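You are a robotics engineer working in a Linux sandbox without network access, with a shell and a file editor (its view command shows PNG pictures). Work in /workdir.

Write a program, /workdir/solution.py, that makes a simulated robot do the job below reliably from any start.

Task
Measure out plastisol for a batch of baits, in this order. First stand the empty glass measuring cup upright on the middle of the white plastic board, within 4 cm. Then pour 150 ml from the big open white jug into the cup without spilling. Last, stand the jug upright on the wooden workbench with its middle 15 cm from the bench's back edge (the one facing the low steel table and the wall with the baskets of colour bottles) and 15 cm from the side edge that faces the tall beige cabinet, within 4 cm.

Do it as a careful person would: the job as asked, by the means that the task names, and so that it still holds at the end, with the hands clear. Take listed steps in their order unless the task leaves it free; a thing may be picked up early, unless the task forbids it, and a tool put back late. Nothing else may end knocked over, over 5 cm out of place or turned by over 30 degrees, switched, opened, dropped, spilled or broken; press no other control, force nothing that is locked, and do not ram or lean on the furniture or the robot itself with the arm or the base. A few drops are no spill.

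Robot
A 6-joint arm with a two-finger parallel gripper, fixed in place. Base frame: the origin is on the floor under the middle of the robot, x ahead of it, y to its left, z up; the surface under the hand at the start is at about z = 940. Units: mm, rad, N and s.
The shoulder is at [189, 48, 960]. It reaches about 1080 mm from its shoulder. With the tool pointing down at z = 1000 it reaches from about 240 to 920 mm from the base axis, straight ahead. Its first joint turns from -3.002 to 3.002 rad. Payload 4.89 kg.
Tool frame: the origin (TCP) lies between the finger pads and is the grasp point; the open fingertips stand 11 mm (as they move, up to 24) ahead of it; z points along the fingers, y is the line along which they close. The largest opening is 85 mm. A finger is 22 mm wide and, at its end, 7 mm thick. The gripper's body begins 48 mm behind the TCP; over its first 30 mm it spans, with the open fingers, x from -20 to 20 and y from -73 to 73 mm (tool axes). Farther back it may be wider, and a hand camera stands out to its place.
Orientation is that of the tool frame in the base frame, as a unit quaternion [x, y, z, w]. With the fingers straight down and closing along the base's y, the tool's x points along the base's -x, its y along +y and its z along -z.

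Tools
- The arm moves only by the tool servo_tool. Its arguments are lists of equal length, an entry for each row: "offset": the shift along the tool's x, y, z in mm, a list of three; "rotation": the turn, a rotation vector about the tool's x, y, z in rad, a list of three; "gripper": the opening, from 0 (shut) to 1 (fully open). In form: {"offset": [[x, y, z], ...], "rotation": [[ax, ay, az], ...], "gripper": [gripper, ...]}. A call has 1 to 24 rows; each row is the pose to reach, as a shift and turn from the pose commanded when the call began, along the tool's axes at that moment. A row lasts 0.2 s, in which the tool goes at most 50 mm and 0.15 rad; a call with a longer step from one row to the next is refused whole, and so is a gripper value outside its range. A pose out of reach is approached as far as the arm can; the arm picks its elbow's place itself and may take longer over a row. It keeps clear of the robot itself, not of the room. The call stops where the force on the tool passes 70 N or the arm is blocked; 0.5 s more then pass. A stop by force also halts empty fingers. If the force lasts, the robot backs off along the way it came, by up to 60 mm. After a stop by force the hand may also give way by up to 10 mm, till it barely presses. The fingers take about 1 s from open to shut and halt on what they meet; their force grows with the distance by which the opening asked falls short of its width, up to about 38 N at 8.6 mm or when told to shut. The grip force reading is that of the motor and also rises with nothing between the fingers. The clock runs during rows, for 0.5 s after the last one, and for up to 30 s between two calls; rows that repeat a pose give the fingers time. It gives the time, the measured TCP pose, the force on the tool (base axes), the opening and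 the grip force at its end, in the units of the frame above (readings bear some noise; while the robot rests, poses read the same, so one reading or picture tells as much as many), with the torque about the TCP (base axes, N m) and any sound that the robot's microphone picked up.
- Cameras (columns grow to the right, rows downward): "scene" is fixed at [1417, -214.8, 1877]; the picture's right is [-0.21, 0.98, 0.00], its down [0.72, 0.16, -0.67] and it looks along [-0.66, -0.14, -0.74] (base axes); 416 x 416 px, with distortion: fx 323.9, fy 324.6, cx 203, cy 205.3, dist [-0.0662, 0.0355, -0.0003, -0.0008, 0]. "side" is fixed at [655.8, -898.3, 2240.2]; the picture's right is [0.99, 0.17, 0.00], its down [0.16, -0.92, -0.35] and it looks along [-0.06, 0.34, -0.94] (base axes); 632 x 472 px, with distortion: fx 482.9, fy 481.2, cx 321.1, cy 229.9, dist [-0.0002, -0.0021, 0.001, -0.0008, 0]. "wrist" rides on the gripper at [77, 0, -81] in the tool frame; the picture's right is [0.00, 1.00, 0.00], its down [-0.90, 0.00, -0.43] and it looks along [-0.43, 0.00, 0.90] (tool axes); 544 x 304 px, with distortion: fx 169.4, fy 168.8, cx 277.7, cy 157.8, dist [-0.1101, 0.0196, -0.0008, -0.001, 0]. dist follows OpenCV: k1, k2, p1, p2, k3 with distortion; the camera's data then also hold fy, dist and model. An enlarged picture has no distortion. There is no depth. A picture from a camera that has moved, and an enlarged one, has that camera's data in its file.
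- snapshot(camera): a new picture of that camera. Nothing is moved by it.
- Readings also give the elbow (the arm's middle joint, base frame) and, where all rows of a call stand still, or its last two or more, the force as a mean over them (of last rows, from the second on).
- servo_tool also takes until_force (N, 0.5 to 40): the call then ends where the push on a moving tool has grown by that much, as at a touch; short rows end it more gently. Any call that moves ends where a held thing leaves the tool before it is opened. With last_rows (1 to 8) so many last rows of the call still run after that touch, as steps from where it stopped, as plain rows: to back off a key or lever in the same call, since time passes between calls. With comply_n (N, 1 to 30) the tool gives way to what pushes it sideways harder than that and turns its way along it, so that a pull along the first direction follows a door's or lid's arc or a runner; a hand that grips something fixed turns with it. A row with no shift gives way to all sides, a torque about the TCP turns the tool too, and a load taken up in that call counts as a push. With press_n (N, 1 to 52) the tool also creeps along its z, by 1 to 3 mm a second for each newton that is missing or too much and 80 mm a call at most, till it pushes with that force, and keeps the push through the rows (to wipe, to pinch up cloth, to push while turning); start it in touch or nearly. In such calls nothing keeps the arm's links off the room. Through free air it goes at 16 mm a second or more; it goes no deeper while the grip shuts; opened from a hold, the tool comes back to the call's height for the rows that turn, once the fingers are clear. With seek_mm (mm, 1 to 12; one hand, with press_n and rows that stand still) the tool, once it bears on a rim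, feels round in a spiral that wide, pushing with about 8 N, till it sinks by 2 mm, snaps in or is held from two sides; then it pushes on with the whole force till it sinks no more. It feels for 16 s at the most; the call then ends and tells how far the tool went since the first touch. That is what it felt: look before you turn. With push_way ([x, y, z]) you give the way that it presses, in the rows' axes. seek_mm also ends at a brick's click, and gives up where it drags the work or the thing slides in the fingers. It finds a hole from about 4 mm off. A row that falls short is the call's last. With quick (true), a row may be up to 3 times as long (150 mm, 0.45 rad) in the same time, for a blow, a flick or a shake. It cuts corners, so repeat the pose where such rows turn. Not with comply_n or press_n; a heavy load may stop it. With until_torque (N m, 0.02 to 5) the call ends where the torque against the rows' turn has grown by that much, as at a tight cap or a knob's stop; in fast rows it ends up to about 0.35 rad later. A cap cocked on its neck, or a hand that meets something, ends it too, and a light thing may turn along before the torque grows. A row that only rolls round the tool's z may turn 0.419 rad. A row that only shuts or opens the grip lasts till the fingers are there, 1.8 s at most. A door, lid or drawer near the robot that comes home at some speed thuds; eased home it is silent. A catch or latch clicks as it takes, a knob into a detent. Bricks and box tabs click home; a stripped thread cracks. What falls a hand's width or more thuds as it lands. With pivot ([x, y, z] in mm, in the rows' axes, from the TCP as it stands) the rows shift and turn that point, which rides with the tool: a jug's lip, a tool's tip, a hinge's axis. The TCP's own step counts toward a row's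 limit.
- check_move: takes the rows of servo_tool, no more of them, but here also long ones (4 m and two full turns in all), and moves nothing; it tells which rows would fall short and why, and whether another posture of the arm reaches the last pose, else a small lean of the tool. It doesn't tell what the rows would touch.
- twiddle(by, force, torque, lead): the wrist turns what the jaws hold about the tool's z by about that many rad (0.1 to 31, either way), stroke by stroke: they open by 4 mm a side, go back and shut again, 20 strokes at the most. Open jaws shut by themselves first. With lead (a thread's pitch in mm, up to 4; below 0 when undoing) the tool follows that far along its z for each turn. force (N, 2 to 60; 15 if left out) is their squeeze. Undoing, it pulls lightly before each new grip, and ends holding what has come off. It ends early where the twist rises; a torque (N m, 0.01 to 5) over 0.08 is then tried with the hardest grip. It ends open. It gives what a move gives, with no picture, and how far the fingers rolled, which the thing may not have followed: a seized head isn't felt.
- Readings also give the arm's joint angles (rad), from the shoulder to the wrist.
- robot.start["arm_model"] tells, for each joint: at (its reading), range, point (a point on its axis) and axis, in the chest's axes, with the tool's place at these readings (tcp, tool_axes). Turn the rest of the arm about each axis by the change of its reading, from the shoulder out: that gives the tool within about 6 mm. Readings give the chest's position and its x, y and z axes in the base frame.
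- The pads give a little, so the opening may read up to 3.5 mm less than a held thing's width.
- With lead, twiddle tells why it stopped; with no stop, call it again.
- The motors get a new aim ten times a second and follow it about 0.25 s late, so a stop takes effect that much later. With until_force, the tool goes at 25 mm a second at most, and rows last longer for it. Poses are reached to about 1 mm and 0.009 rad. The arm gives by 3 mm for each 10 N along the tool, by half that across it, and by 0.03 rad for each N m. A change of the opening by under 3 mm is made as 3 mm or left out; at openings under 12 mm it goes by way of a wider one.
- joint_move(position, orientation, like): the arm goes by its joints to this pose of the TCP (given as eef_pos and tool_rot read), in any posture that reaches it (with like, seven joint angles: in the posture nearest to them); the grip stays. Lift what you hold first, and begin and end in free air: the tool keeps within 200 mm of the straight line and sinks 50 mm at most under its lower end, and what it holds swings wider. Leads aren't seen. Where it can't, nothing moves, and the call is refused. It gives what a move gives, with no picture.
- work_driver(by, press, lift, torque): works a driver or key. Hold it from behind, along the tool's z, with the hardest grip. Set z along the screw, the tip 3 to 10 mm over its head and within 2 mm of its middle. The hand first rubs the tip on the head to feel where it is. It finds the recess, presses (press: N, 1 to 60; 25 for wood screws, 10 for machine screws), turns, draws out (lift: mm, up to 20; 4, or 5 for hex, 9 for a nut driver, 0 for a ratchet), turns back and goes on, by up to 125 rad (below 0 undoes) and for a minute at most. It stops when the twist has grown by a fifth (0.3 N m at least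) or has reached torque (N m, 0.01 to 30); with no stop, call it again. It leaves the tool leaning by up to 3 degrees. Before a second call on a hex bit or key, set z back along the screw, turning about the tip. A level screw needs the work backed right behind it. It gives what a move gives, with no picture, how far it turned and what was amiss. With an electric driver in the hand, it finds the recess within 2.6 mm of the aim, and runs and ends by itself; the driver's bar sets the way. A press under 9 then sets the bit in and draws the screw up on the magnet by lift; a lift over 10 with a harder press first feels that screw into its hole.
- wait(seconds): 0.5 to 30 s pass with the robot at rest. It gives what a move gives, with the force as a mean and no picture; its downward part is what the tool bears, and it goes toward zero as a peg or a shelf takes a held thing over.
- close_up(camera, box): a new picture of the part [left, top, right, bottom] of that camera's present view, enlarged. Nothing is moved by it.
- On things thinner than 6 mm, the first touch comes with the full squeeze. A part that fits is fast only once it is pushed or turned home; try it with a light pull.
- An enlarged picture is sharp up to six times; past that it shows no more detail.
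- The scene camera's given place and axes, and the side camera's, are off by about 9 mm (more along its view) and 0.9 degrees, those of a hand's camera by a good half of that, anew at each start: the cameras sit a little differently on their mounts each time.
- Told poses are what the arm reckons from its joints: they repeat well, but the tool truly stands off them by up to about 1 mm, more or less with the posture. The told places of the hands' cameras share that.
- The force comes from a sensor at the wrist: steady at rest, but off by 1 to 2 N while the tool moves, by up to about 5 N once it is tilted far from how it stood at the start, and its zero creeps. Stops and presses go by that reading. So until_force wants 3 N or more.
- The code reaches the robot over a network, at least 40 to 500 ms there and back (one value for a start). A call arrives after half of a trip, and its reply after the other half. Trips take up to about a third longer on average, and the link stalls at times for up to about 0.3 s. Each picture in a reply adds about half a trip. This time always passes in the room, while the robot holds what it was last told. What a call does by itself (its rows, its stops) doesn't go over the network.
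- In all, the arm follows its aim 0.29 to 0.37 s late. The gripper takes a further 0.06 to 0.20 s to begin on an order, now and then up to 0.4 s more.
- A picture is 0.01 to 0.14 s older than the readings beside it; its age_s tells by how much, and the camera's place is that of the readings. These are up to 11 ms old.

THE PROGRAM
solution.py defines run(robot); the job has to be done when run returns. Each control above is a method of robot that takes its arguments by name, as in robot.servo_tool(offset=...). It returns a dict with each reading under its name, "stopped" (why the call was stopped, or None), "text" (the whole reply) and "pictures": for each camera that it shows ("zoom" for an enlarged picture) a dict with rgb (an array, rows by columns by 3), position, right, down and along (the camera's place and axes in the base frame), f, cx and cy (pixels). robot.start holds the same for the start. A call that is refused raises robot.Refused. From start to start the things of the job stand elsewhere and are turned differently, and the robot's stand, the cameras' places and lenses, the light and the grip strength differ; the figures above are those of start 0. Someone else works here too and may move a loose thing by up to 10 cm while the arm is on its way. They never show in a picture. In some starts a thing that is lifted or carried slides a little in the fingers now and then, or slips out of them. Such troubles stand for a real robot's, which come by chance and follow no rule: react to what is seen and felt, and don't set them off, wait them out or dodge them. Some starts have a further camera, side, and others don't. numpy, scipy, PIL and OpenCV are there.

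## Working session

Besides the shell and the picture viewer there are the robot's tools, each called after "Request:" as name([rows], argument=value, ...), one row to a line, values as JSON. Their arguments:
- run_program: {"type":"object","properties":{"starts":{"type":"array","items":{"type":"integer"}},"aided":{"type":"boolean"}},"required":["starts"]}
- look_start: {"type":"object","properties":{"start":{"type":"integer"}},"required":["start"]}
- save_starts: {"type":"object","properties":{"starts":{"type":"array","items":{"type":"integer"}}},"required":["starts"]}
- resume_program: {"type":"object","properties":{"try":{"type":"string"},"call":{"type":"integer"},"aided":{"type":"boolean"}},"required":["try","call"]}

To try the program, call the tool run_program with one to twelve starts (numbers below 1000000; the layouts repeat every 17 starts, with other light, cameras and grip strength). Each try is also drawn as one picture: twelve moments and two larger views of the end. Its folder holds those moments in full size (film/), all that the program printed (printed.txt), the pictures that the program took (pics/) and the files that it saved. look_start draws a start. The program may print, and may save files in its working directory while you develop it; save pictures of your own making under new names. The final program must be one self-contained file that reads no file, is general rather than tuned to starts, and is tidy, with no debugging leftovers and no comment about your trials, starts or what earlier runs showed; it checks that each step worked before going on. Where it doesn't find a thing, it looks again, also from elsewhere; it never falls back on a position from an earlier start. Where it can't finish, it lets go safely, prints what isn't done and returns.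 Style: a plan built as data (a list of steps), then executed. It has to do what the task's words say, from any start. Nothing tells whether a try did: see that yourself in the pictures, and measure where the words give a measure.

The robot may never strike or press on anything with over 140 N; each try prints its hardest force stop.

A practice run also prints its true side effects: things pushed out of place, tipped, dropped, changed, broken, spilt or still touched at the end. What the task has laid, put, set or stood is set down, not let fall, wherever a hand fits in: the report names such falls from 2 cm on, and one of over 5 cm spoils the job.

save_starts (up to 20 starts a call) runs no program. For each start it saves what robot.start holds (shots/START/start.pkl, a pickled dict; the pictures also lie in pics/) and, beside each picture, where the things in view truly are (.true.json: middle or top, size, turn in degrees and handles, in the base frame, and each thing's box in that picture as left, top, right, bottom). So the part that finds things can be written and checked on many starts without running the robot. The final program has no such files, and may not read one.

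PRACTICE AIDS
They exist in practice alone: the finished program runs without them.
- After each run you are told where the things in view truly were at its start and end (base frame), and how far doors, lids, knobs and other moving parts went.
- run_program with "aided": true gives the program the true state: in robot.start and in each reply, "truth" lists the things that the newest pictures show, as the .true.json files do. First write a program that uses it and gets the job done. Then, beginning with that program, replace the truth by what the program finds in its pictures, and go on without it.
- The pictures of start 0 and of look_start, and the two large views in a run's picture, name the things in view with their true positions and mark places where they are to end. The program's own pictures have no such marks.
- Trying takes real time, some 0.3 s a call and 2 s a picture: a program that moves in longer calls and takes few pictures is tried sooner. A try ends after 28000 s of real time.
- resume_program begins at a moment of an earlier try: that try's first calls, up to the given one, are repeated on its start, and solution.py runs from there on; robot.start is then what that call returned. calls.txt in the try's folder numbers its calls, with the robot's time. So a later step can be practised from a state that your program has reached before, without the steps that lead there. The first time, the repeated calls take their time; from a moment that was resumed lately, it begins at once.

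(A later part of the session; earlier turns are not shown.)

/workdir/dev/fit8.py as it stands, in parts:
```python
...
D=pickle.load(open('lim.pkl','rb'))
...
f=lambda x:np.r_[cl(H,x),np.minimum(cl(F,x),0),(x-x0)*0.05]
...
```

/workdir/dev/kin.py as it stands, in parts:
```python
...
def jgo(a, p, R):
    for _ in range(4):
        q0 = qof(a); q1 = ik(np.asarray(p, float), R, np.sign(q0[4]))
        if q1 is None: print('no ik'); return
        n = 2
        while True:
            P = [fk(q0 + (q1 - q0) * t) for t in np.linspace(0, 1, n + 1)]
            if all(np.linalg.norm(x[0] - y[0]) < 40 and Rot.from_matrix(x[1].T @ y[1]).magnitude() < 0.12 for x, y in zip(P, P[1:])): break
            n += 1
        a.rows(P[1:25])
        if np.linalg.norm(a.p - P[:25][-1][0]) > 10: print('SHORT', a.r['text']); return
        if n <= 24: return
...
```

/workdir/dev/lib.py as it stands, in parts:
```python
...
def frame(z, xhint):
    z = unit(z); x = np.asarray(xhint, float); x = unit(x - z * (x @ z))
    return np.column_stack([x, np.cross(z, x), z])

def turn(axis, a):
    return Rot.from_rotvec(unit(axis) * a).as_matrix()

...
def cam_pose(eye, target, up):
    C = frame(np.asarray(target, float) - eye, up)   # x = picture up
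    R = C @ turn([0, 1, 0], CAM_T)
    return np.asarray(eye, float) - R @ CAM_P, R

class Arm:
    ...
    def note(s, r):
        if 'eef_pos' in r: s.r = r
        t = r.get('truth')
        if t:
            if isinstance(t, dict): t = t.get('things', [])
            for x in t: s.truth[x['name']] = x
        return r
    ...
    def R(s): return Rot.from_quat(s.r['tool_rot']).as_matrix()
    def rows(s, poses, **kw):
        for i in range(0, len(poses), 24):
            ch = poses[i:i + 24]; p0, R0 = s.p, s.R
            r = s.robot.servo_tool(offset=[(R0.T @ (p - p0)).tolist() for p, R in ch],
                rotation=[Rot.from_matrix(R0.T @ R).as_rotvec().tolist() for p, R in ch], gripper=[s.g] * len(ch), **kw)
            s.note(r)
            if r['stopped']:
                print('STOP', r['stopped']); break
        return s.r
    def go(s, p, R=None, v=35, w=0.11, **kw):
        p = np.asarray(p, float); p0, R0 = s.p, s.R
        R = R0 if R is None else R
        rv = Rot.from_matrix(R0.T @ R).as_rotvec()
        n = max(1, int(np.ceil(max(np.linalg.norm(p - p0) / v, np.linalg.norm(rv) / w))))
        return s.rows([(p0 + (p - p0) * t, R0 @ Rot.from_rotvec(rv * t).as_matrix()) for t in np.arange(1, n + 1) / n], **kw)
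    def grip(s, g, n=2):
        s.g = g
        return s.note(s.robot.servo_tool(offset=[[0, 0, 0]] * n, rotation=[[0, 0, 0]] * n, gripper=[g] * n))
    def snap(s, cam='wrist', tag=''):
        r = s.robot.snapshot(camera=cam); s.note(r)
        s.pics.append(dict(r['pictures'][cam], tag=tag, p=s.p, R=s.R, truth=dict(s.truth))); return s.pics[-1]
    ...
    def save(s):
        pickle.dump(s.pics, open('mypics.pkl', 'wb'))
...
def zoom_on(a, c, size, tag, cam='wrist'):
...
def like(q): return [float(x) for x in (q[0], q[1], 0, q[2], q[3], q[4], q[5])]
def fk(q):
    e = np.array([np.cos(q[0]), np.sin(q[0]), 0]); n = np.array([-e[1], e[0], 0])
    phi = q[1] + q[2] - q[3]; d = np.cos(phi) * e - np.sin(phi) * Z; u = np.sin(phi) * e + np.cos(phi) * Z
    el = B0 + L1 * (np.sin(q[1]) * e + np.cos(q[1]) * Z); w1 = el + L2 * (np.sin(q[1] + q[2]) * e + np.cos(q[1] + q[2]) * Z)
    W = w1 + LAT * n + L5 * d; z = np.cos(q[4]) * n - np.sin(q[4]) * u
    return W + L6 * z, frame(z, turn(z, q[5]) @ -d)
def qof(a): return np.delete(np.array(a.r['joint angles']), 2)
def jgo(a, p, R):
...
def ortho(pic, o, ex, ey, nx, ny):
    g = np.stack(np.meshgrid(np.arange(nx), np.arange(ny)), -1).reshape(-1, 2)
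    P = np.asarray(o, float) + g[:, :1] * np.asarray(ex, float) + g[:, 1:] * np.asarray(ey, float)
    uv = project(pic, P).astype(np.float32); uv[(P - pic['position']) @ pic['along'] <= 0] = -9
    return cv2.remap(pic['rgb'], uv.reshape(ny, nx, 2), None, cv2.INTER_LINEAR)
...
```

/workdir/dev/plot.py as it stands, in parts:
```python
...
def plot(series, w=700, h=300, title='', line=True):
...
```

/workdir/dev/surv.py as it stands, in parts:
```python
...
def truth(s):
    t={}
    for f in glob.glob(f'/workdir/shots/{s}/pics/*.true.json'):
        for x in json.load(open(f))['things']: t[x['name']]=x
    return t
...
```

Request:
run_program(starts=[6,10], aided=true)

```text
start 6: the program crashed; ended at 44 s after 22 calls; force stops 0; side effects: jug is still touched; picture: runs/012_start6/film.png
truly, at the start (base frame, mm): measuring cup middle [320.0, -500.0, 998.0], turned 0.0 degrees; white board top [730.0, -372.0, 950.0], turned 0.0 degrees; plastisol jug middle [407.0, -336.0, 1084.0], turned 3.0 degrees; workbench top top [720.0, -630.0, 940.0], turned 0.0 degrees
truly, at the end (base frame, mm): measuring cup middle [320.0, -500.0, 998.0], turned 0.0 degrees; white board top [730.0, -372.0, 950.0], turned 0.0 degrees; plastisol jug middle [406.0, -302.0, 1121.0], turned 3.0 degrees; workbench top top [720.0, -630.0, 940.0], turned 0.0 degrees; plastic board middle [730.0, -372.0, 945.0], turned 0.0 degrees
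no ik
pre -2.31 [0.1, 0.24, 0.2] 85.1 0.2 [-130.   -0.   58.] 0
at -2.56 [0.09, 0.32, 0.22] 85.1 0.2 [-129.    0.    6.] 0
shut 12.78 [0.11, 0.37, 0.21] 37.6 36.2 [-132.    0.    6.] 0
up -7.85 [0.05, 0.28, 0.2] 37.6 35.8 [-133.    1.    6.] 0
30 -7.47 [-0.15, 0.18, 0.24] 37.6 35.6 [-133.    0.    6.] 15
50 -7.48 [-0.16, 0.21, 0.17] 37.6 36.0 [-133.    0.    6.] 15
60 -7.46 [-0.15, 0.17, 0.19] 37.6 36.3 [-133.    0.    6.] 15
70 -7.45 [-0.16, 0.25, 0.23] 37.6 36.7 [-133.    0.    6.] 15
Traceback (most recent call last):
  File "solution.py", line 156, in run
    a.go(p0, turn(z, -np.radians(th)) @ R0, w=0.04, v=10); rep(th, 3)
    ~~~~^^^^^^^^^^^^^^^^^^^^^^^^^^^^^^^^^^^^^^^^^^^^^^^^^
  File "solution.py", line 50, in go
    return s.rows([(p0 + (p - p0) * t, R0 @ Rot.from_rotvec(rv * t).as_matrix()) for t in np.arange(1, n + 1) / n], **kw)
           ~~~~~~^^^^^^^^^^^^^^^^^^^^^^^^^^^^^^^^^^^^^^^^^^^^^^^^^^^^^^^^^^^^^^^^^^^^^^^^^^^^^^^^^^^^^^^^^^^^^^^^^^^^^^^^
  File "solution.py", line 39, in rows
    r = s.robot.servo_tool(offset=[(R0.T @ (p - p0)).tolist() for p, R in ch],
Refused: row 1 steps farther than a row can; nothing moved

start 10: the program crashed; ended at 27 s after 18 calls; force stops 0; side effects: none; picture: runs/012_start10/film.png
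truly, at the start (base frame, mm): measuring cup middle [370.0, -500.0, 998.0], turned 0.0 degrees; white board top [780.0, -372.0, 950.0], turned 0.0 degrees; plastisol jug middle [461.0, -325.0, 1084.0], turned 4.0 degrees; workbench top top [770.0, -630.0, 940.0], turned 0.0 degrees
truly, at the end (base frame, mm): measuring cup middle [370.0, -500.0, 998.0], turned 0.0 degrees; white board top [780.0, -372.0, 950.0], turned 0.0 degrees; plastisol jug middle [461.0, -325.0, 1084.0], turned 4.0 degrees; workbench top top [770.0, -630.0, 940.0], turned 0.0 degrees; plastic board middle [780.0, -372.0, 945.0], turned 0.0 degrees
no ik
pre -0.38 [-0.17, 0.16, 0.16] 85.2 0.0 [-21. -19. 204.] 0
at 0.11 [-0.2, 0.05, 0.19] 85.2 0.0 [-43. -15. 191.] 0
shut 0.09 [-0.17, 0.03, 0.16] 0.0 28.7 [-43. -15. 191.] 0
up 0.1 [-0.23, 0.15, 0.24] 0.0 28.3 [-55. -13. 184.] 0
30 -0.01 [-0.18, 0.11, 0.22] 0.0 29.0 [-55. -19. 180.] 0
50 0.16 [-0.18, 0.09, 0.22] 0.0 28.8 [-55. -23. 178.] 0
Traceback (most recent call last):
  File "solution.py", line 156, in run
    a.go(p0, turn(z, -np.radians(th)) @ R0, w=0.04, v=10); rep(th, 3)
    ~~~~^^^^^^^^^^^^^^^^^^^^^^^^^^^^^^^^^^^^^^^^^^^^^^^^^
  File "solution.py", line 50, in go
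    return s.rows([(p0 + (p - p0) * t, R0 @ Rot.from_rotvec(rv * t).as_matrix()) for t in np.arange(1, n + 1) / n], **kw)
           ~~~~~~^^^^^^^^^^^^^^^^^^^^^^^^^^^^^^^^^^^^^^^^^^^^^^^^^^^^^^^^^^^^^^^^^^^^^^^^^^^^^^^^^^^^^^^^^^^^^^^^^^^^^^^^
  File "solution.py", line 39, in rows
    r = s.robot.servo_tool(offset=[(R0.T @ (p - p0)).tolist() for p, R in ch],
Refused: row 1 steps farther than a row can; nothing moved
```

```bash
cd /workdir; grep snapshot runs/012_start6/calls.txt; cat > dev/e7.py <<'E'
def hv(a): return np.array([np.cos(a), np.sin(a), 0])
def run(robot):
    a = Arm(robot); a.g = 0
    def rep(tag, s=1, name='plastisol jug', pr=True):
        r = a.note(robot.wait(seconds=s)); T = a.truth[name]
        if pr: print(tag, r['mean force'][2], r['wrist_torque'], r['opening'], r['gripper_force'], (a.R.T @ (T['centre'] - a.p)).round(), T['tilt'], qof(a).round(1))
    rep('s')
    a.go([500, -380, 1260], turn(Z, -0.9) @ a.R)
    p0, R0 = a.p, a.R; rep('0'); z = R0[:, 2]
    for th in (30, 50, 60, 70, 80, 90):
        a.go(p0, turn(z, np.radians(th)) @ R0, w=0.04, v=10); rep(th, 3)
    a.snap(); zoom_on(a, a.p, 100, '', 'scene')
    a.go(p0, turn(z, np.radians(80)) @ R0, w=0.04, v=10); rep(80, 20)
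    for op in (31, 34.1):
        a.grip(op / 85); rep(op, 3)
    a.save()
E
cat dev/lib.py dev/e7.py > solution.py
```

```text
12 20.9 s snapshot
```

Request:
resume_program(try="012_start6", call=12, aided=true)

```text
start 6: the program crashed; ended at 48 s after 13 calls; force stops 0; side effects: jug is still touched; picture: runs/013_start6/film.png
truly, at the start (base frame, mm): measuring cup middle [320.0, -500.0, 998.0], turned 0.0 degrees; white board top [730.0, -372.0, 950.0], turned 0.0 degrees; plastisol jug middle [407.0, -336.0, 1084.0], turned 3.0 degrees; workbench top top [720.0, -630.0, 940.0], turned 0.0 degrees
truly, at the end (base frame, mm): measuring cup middle [319.0, -503.0, 998.0], turned -4.0 degrees; white board top [730.0, -372.0, 950.0], turned 0.0 degrees; plastisol jug middle [415.0, -372.0, 1121.0], turned 0.0 degrees; workbench top top [720.0, -630.0, 940.0], turned 0.0 degrees; plastic board middle [730.0, -372.0, 945.0], turned 0.0 degrees
s -7.86 [0.12, 0.26, 0.21] 37.6 35.9 [-133.    1.    6.] 0 [-0.7  0.7  0.7 -0.2  2.3  0. ]
0 -7.36 [0.11, 0.17, 0.18] 37.6 36.2 [-132.    1.    7.] 0 [-0.7  0.8  0.6 -0.2  2.3  0. ]
30 -8.43 [0.75, 0.0, 0.25] 37.6 35.5 [-133.    5.    6.] 14 [-0.7  0.8  0.6 -0.2  2.3  0.3]
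50 -8.57 [0.75, 0.0, 0.23] 37.6 36.6 [-133.    5.    6.] 14 [-0.7  0.8  0.6 -0.2  2.3  0.3]
60 -8.58 [0.75, 0.0, 0.23] 37.6 36.1 [-133.    5.    6.] 14 [-0.7  0.8  0.6 -0.2  2.3  0.3]
70 -8.56 [0.75, 0.01, 0.24] 37.6 36.4 [-133.    5.    6.] 14 [-0.7  0.8  0.6 -0.2  2.3  0.3]
Traceback (most recent call last):
  File "solution.py", line 153, in run
    a.go(p0, turn(z, np.radians(th)) @ R0, w=0.04, v=10); rep(th, 3)
    ~~~~^^^^^^^^^^^^^^^^^^^^^^^^^^^^^^^^^^^^^^^^^^^^^^^^
  File "solution.py", line 50, in go
    return s.rows([(p0 + (p - p0) * t, R0 @ Rot.from_rotvec(rv * t).as_matrix()) for t in np.arange(1, n + 1) / n], **kw)
           ~~~~~~^^^^^^^^^^^^^^^^^^^^^^^^^^^^^^^^^^^^^^^^^^^^^^^^^^^^^^^^^^^^^^^^^^^^^^^^^^^^^^^^^^^^^^^^^^^^^^^^^^^^^^^^
  File "solution.py", line 39, in rows
    r = s.robot.servo_tool(offset=[(R0.T @ (p - p0)).tolist() for p, R in ch],
Refused: row 1 steps farther than a row can; nothing moved
```

```bash
cd /workdir; cat > dev/e5.py <<'E'
import re, time
def run(robot):
    a = Arm(robot); rng = np.random.default_rng(1); log = []
    def chk(P):
        p0, R0 = a.p, a.R
        return robot.check_move(offset=[(R0.T @ (p - p0)).tolist() for p, R in P],
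                rotation=[Rot.from_matrix(R0.T @ R).as_rotvec().tolist() for p, R in P], gripper=[1] * len(P))['text']
    jgo(a, *fk(np.array([-0.3, 0.2, 1.0, 1.5, 1.5, 0])))
    for flip in (1, -1):
        if flip < 0:
            for q in ([-0.3, 0.2, 1.0, 0.0, 0.3, 0], [-0.3, 0.2, 1.0, 0.0, -0.6, 0], [-0.3, 0.2, 1.0, 1.0, -1.5, 0]):
                p, R = fk(np.array(q))
                try: a.note(robot.joint_move(position=p.tolist(), orientation=Rot.from_matrix(R).as_quat().tolist(), like=like(q))); print(a.r['time'], qof(a), a.r['stopped'])
                except robot.Refused as e: print(e)
        q0 = qof(a)
        for i in range(450):
            q = np.array([-0.3, rng.uniform(0, 0.7), rng.uniform(0.5, 2.2), rng.uniform(0.6, 1.5), flip * rng.uniform(0.3, 2.85), rng.uniform(-3, 3)])
            if flip > 0 and i % 4 == 0: q[3] = rng.uniform(2, 3); end = 4.7
            else: end = -1.1
            Q = [q0 + (q - q0) * t for t in np.linspace(0, 1, 9)[1:]] + [q + [0, 0, 0, (end - q[3]) * k / 16, 0, 0] for k in range(1, 17)]
            try: log.append((np.array(Q), chk([fk(x) for x in Q])))
            except robot.Refused as e: pass
    pickle.dump(log, open('log.pkl', 'wb'))
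E
cat dev/lib.py dev/e5.py > solution.py
```

```text
(no output)
```

Request:
run_program(starts=[10], aided=true)

```text
start 10: the program ran to its end; ended at 72 s after 904 calls; force stops 0; side effects: none; picture: runs/014_start10/film.png
truly, at the start (base frame, mm): measuring cup middle [370.0, -500.0, 998.0], turned 0.0 degrees; white board top [780.0, -372.0, 950.0], turned 0.0 degrees; plastisol jug middle [461.0, -325.0, 1084.0], turned 4.0 degrees; workbench top top [770.0, -630.0, 940.0], turned 0.0 degrees
truly, at the end (base frame, mm): measuring cup middle [370.0, -500.0, 998.0], turned 0.0 degrees; white board top [780.0, -372.0, 950.0], turned 0.0 degrees; plastisol jug middle [461.0, -325.0, 1084.0], turned 4.0 degrees; workbench top top [770.0, -630.0, 940.0], turned 0.0 degrees; rolled pair of white gloves middle [948.0, 293.0, 1882.0], turned 0.0 degrees
35.6 [-0.3    0.202  0.998 -0.005  0.3    0.   ] None
37.5 [-0.302  0.202  0.997 -0.002 -0.593  0.   ] None
39.6 [-0.3    0.197  1.     0.993 -1.497  0.002] None
```

```bash
cd /workdir/dev; cat > an14.py <<'E'
from lib import *; from plot import *; import re, collections
L=pickle.load(open('../runs/014_start10/log.pkl','rb'))
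c=collections.Counter(); D=[]
for Q,t in L:
    m=re.search(r'\(row (\d+): ([^;]*); short by ([\d.]+) mm and ([\d.]+)',t)
    if not m: c[t[:50]]+=1; D.append((Q[-1],'free')); continue
    k=int(m[1])-1; c[m[2],k>=8]+=1
    if k>=8:
        q=Q[k].copy(); q[3]-=np.sign(Q[k][3]-Q[k-1][3])*float(m[4]); D.append((q,m[2]))
print(c); pickle.dump(D,open('lim2.pkl','wb'))
K=sorted({d[1] for d in D}); print(K)
A=lambda k,f:np.array([d[0] for d in D if d[1]==k and f(d[0])]).reshape(-1,6)
ims=[plot([(A(k,f)[:,4],A(k,f)[:,3]) for k in K],1000,h,line=False) for f,h in ((lambda q:q[3]<1.8,400),(lambda q:q[3]>1.8,250))]
cv2.imwrite('../v/b.png',np.vstack(ims))
E
python3 an14.py
```

```text
Counter({'every row is in reach': 447, ("the arm would meet the robot's body", True): 200, ("the arm would meet the robot's body", False): 58, ('joint 4 at its end (1 is at the shoulder)', True): 54, ('joint 6 at its end (1 is at the shoulder)', True): 48, ('joint 3 at its end (1 is at the shoulder)', True): 46, ("the arm can't take that pose from this posture", True): 19, ('joint 6 at its end (1 is at the shoulder)', False): 16, ('joint 3 at its end (1 is at the shoulder)', False): 5, ('joint 5 at its end (1 is at the shoulder)', True): 5, ('joint 4 at its end (1 is at the shoulder)', False): 1, ('the arm is stretched', True): 1})
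['free', 'joint 3 at its end (1 is at the shoulder)', 'joint 4 at its end (1 is at the shoulder)', 'joint 5 at its end (1 is at the shoulder)', 'joint 6 at its end (1 is at the shoulder)', "the arm can't take that pose from this posture", 'the arm is stretched', "the arm would meet the robot's body"]
```

View /workdir/v/b.png

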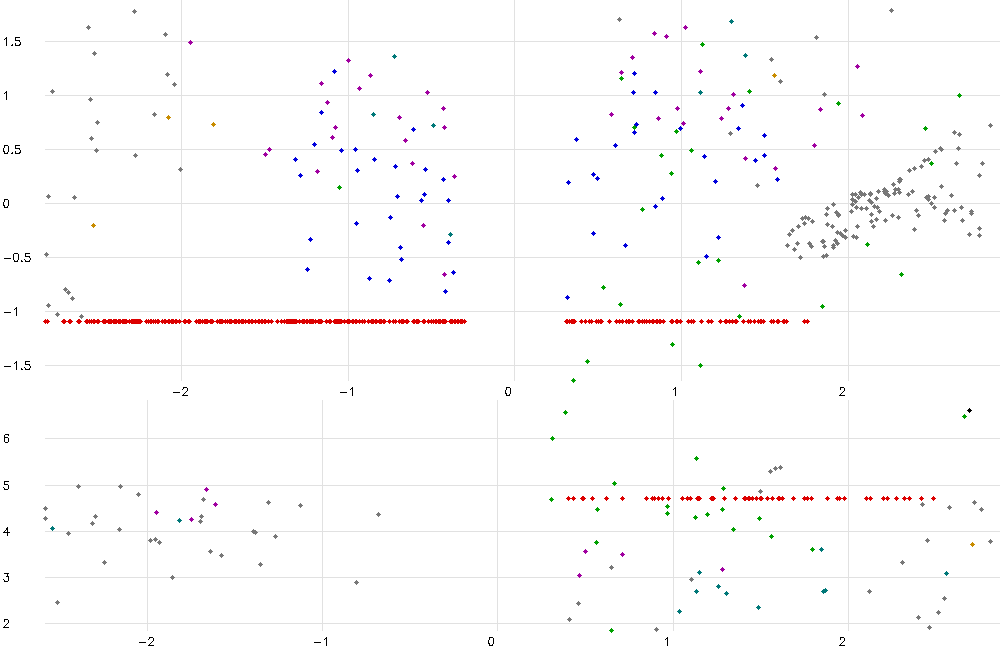

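```bash
cd /workdir; python3 - <<'E'
s=open('dev/base.py').read()
s=s.replace("""                print('STOP', r['stopped']); break
""","""                print('STOP', r['stopped'][:70]); break
            if 'out of reach' in r['text']:
                print([l for l in r['text'].split('\\n') if 'out of reach' in l]); break
""")
open('dev/base.py','w').write(s)
s=open('dev/kin.py').read().replace("print('SHORT', a.r['text'])","print('SHORT')")
open('dev/kin.py','w').write(s)
E
cat dev/base.py dev/kin.py > dev/lib.py
cat > dev/e8.py <<'E'
def hv(a): return np.array([np.cos(a), np.sin(a), 0])
def run(robot):
    a = Arm(robot)
    def rep(tag, s=1, name='plastisol jug', pr=True):
        r = a.note(robot.wait(seconds=s)); T = a.truth[name]
        if pr: print(tag, r['mean force'][2], r['wrist_torque'], r['opening'], r['gripper_force'], (a.R.T @ (T['centre'] - a.p)).round(), T['tilt'])
    T = a.truth['plastisol jug']; yaw = np.radians(T['yaw']); J = np.r_[T['centre'][:2], 940] + 2 * hv(yaw)
    z = -hv(yaw); R = frame(z, Z); p = J + 277 * Z - 6 * z
    jgo(a, [350, -480, 1290], frame(-Z, hv(1.5))); jgo(a, p - 70 * z + 30 * Z, R); a.go(p - 50 * z, R); rep('pre')
    zoom_on(a, J + 250 * Z, 70, 'pre')
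    a.go(p, R, v=10); rep('at'); a.grip(0); rep('shut'); a.go(p + 40 * Z, R, v=10); rep('up'); a.snap()
    p0, R0 = a.p, a.R
    for th in (30, 50, 60, 70, 80, 90):
        a.go(p0, turn(z, -np.radians(th)) @ R0, w=0.04, v=10); rep(th, 3)
    a.snap(); zoom_on(a, a.p, 100, '', 'scene')
    a.go(p0, turn(z, -np.radians(80)) @ R0, w=0.04, v=10); rep(80, 20)
    a.go(p0, R0, w=0.04, v=10); rep(0, 1)
    a.save()
E
cat dev/lib.py dev/e8.py > solution.py
```

```text
(no output)
```

Request:
run_program(starts=[5,11], aided=true)

```text
start 5: the program ran to its end; ended at 91 s after 30 calls; force stops 0; side effects: none; picture: runs/015_start5/film.png
truly, at the start (base frame, mm): measuring cup middle [320.0, -550.0, 998.0], turned 0.0 degrees; white board top [730.0, -422.0, 950.0], turned 0.0 degrees; plastisol jug middle [349.0, -374.0, 1084.0], turned -93.0 degrees; workbench top top [720.0, -680.0, 940.0], turned 0.0 degrees
truly, at the end (base frame, mm): measuring cup middle [320.0, -550.0, 998.0], turned 0.0 degrees; white board top [730.0, -422.0, 950.0], turned 0.0 degrees; plastisol jug middle [457.0, -377.0, 1084.0], turned -92.0 degrees; workbench top top [720.0, -680.0, 940.0], turned 0.0 degrees
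no ik
pre 2.86 [-0.45, 0.11, 0.36] 85.2 0.0 [-134.    2.   57.] 0
at 2.85 [-0.47, 0.12, 0.29] 85.2 0.0 [-132.    2.    7.] 0
shut 2.84 [-0.47, 0.13, 0.31] 37.5 22.6 [-133.   -0.    7.] 0
up -2.85 [-0.39, 0.12, 0.26] 37.5 22.5 [-133.   -0.    6.] 0
30 -2.19 [-0.52, 0.55, 0.36] 37.5 22.2 [-134.   -5.    7.] 27
50 2.41 [-0.41, 0.11, 0.46] 0.0 17.5 [-194.  -62.    9.] 0
STOP stopped in row 1: the held thing left the tool; the commanded pose is 
60 2.65 [-0.5, 0.12, 0.23] 0.0 17.1 [-193.  -64.    9.] 0
70 3.05 [-0.46, 0.11, 0.38] 0.0 17.4 [-161. -125.   10.] 0
80 2.64 [-0.44, 0.11, 0.33] 0.0 17.2 [-137. -151.   11.] 0
90 2.43 [-0.42, 0.12, 0.3] 0.0 17.9 [-110. -172.   11.] 0
80 2.81 [-0.44, 0.13, 0.3] 0.0 17.2 [-136. -151.   11.] 0
0 2.63 [-0.44, 0.11, 0.24] 0.0 17.3 [-173.  109.   10.] 0

start 11: the program ran to its end; ended at 96 s after 30 calls; force stops 0; side effects: none; picture: runs/015_start11/film.png
truly, at the start (base frame, mm): measuring cup middle [320.0, -500.0, 998.0], turned 0.0 degrees; white board top [730.0, -372.0, 950.0], turned 0.0 degrees; plastisol jug middle [381.0, -339.0, 1084.0], turned -82.0 degrees; workbench top top [720.0, -630.0, 940.0], turned 0.0 degrees; brown stonefly middle [392.0, -700.0, 947.0], turned 170.0 degrees; black stonefly middle [351.0, -745.0, 947.0], turned 55.0 degrees; brown stonefly middle [434.0, -708.0, 947.0], turned 150.0 degrees
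truly, at the end (base frame, mm): measuring cup middle [320.0, -500.0, 998.0], turned 0.0 degrees; white board top [730.0, -372.0, 950.0], turned 0.0 degrees; plastisol jug middle [441.0, -342.0, 1084.0], turned -83.0 degrees; workbench top top [720.0, -630.0, 940.0], turned 0.0 degrees
no ik
pre -3.98 [0.51, 0.02, -0.04] 85.0 0.1 [-133.   14.   40.] 0
at -4.1 [0.54, 0.02, -0.1] 85.0 0.2 [-133.   15.  -10.] 0
shut 6.38 [0.6, -0.23, -0.01] 37.4 21.0 [-133.    5.   -7.] 3
up -10.53 [0.64, 0.08, -0.06] 37.4 19.8 [-133.    2.   -5.] 1
30 -10.26 [0.53, 0.59, -0.05] 37.4 20.3 [-135.   -7.   -2.] 26
STOP stopped in row 6: the held thing left the tool; the commanded pose is 
50 -4.31 [0.56, 0.03, -0.04] 0.0 16.8 [-167.  -69.   -2.] 0
60 -4.28 [0.54, 0.04, -0.1] 0.0 16.8 [-137. -117.   -2.] 0
70 -4.03 [0.49, 0.04, 0.02] 0.0 16.8 [-115. -139.   -2.] 0
80 -4.04 [0.53, 0.04, -0.05] 0.0 16.9 [ -89. -157.   -2.] 0
90 -4.37 [0.58, 0.04, -0.06] 0.0 17.3 [ -60. -170.   -3.] 0
80 -4.32 [0.61, 0.04, -0.05] 0.0 16.7 [ -89. -158.   -2.] 0
0 -4.1 [0.48, 0.03, -0.04] 0.0 16.7 [-170.   60.   -4.] 0
```

```bash
cd /workdir; cat > dev/e9.py <<'E'
def hv(a): return np.array([np.cos(a), np.sin(a), 0])
def run(robot):
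    a = Arm(robot)
    def jug():
        T = a.truth['plastisol jug']; yaw = np.radians(T['yaw']); return np.r_[T['centre'][:2], 940] + 2 * hv(yaw), yaw
    J, yaw = jug(); f = hv(yaw); s = np.cross(Z, f)
    jgo(a, [450, -450, 1300], frame(-Z, hv(1.5)))
    for tag, d, off, h in (('a', 200, -40, 225), ('b', 280, 0, 200)):
        p, R = cam_pose(J - d * s + off * f + h * Z, J + off * f + (h - 0.55 * d) * Z, Z)
        jgo(a, p, R); zoom_on(a, J + (225 if tag == 'a' else 150) * Z + off * f, 75 if tag == 'a' else 160, tag)
    a.grip(0)
    R = frame(s, Z)
    jgo(a, J - 120 * s + 215 * Z - 40 * f, R)
    for r, h in ((43, 215), (40, 230), (46, 200)):
        J, yaw = jug(); f = hv(yaw); s = np.cross(Z, f); R = frame(s, Z); c0 = np.array(a.truth['plastisol jug']['handles'][0])
        a.go(J - 100 * s + h * Z - r * f, R); out = []
        for d in range(-70, -10, 4):
            a.go(J + d * s + h * Z - r * f, R)
            mv = np.array(a.truth['plastisol jug']['handles'][0]) - c0
            out.append((round((a.p - J) @ s), round(mv @ s), round(mv @ f)))
            if np.linalg.norm(mv) > 6: break
        print(r, h, out[-4:]); zoom_on(a, a.p, 60, 'probe')
        a.go(J - 100 * s + h * Z - r * f, R, v=8); a.note(robot.wait(seconds=2))
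    a.save()
E
cat dev/lib.py dev/e9.py > solution.py
```

```text
(no output)
```

Request:
run_program(starts=[10], aided=true)

```text
start 10: the program ran to its end; ended at 36 s after 31 calls; force stops 0; side effects: jug is still touched; picture: runs/016_start10/film.png
truly, at the start (base frame, mm): measuring cup middle [370.0, -500.0, 998.0], turned 0.0 degrees; white board top [780.0, -372.0, 950.0], turned 0.0 degrees; plastisol jug middle [461.0, -325.0, 1084.0], turned 4.0 degrees; workbench top top [770.0, -630.0, 940.0], turned 0.0 degrees
truly, at the end (base frame, mm): measuring cup middle [366.0, -497.0, 998.0], turned 0.0 degrees; white board top [780.0, -372.0, 950.0], turned 0.0 degrees; plastisol jug middle [501.0, -335.0, 1084.0], turned 13.0 degrees; workbench top top [770.0, -630.0, 940.0], turned 0.0 degrees; lime stonefly middle [610.0, -645.0, 948.0]; brown stonefly middle [442.0, -700.0, 947.0], turned 170.0 degrees; brown stonefly middle [484.0, -708.0, 947.0], turned 150.0 degrees; lime stonefly middle [607.0, -676.0, 948.0]; lime stonefly middle [607.0, -704.0, 948.0]; plastic board middle [780.0, -372.0, 945.0], turned 0.0 degrees; olive grub middle [708.0, -643.0, 949.0], turned 3.0 degrees; olive grub middle [706.0, -662.0, 949.0], turned 2.0 degrees; olive grub middle [707.0, -682.0, 949.0], turned 4.0 degrees; olive grub middle [703.0, -702.0, 949.0], turned 1.0 degrees; plum stonefly middle [544.0, -798.0, 947.0], turned 82.0 degrees; baking sheet middle [594.0, -780.0, 952.0], turned 2.0 degrees
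 approached as far as the arm can: row 1 (row 1: joint 3 at its end (1 is at the shoulder); short by 28.0 mm and 0.052 rad)']
['out of reach, approached as far as the arm can: row 1 (row 1: joint 3 at its end (1 is at the shoulder); short by 25.0 mm and 0.052 rad)']
['out of reach, approached as far as the arm can: row 1 (row 1: joint 3 at its end (1 is at the shoulder); short by 24.0 mm and 0.052 rad)']
['out of reach, approached as far as the arm can: row 1 (row 1: joint 3 at its end (1 is at the shoulder); short by 23.0 mm and 0.052 rad)']
['out of reach, approached as far as the arm can: row 1 (row 1: joint 3 at its end (1 is at the shoulder); short by 22.0 mm and 0.052 rad)']
['out of reach, approached as far as the arm can: row 1 (row 1: joint 3 at its end (1 is at the shoulder); short by 20.0 mm and 0.035 rad)']
['out of reach, approached as far as the arm can: row 1 (row 1: joint 3 at its end (1 is at the shoulder); short by 19.0 mm and 0.035 rad)']
['out of reach, approached as far as the arm can: row 1 (row 1: joint 3 at its end (1 is at the shoulder); short by 29.0 mm and 0.052 rad)']
['out of reach, approached as far as the arm can: row 1 (row 1: joint 3 at its end (1 is at the shoulder); short by 21.0 mm and 0.052 rad)']
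40 230 [(-73, -3, 2), (-71, -3, 2), (-67, -2, 3), (-62, 2, 7)]
['out of reach, approached as far as the arm can: row 1 (row 1: joint 3 at its end (1 is at the shoulder); short by 8.0 mm and 0.017 rad)']
['out of reach, approached as far as the arm can: row 1 (row 1: joint 3 at its end (1 is at the shoulder); short by 23.0 mm and 0.052 rad)']
['out of reach, approached as far as the arm can: row 1 (row 1: joint 3 at its end (1 is at the shoulder); short by 27.0 mm and 0.087 rad)']
['out of reach, approached as far as the arm can: row 1 (row 1: joint 3 at its end (1 is at the shoulder); short by 26.0 mm and 0.087 rad)']
['out of reach, approached as far as the arm can: row 1 (row 1: joint 3 at its end (1 is at the shoulder); short by 24.0 mm and 0.07 rad)']
['out of reach, approached as far as the arm can: row 1 (row 1: joint 3 at its end (1 is at the shoulder); short by 23.0 mm and 0.07 rad)']
['out of reach, approached as far as the arm can: row 1 (row 1: joint 3 at its end (1 is at the shoulder); short by 21.0 mm and 0.07 rad)']
46 200 [(-63, 2, 1), (-61, 3, 3), (-60, 4, 4), (-58, 7, 6)]
['out of reach, approached as far as the arm can: row 1 (row 1: joint 3 at its end (1 is at the shoulder); short by 8.0 mm and 0.017 rad)']
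```

```bash
cd /workdir/dev; cat > prof.py <<'E'
from lib import *; from sheet import sheet
PP=pickle.load(open('../runs/016_start10/mypics.pkl','rb'))
yaw=np.radians(4); f=np.array([np.cos(yaw),np.sin(yaw),0])
M=np.array([461,-325,1228.])+2*f
ims=[]
for P,s,st,w in ((PP[0],.25,10,760),(PP[1],.5,20,400)):
    im=ortho(P,M-100*f+[0,0,22],f*s,-Z*s,w,640).copy(); g=im.copy()
    for x in range(-100,100,st):
        u=int((x+100)/s); cv2.line(g,(u,0),(u,640),(0,160,0),1); cv2.putText(im,str(x),(u,12),0,0.4,(255,255,0))
    for z in range(0,310,st):
        v=int((310-z)/s); cv2.line(g,(0,v),(w,v),(0,160,0),1); cv2.putText(im,str(z),(0,v),0,0.4,(255,255,0))
    ims.append(cv2.addWeighted(im,.65,g,.35,0))
ims.append(cv2.resize(np.vstack([p['rgb'] for p in PP[2:]]),(380,640)))
cv2.imwrite('../v/b.png',np.hstack(ims)[:,:,::-1])
E
python3 prof.py
```

```text
(no output)
```

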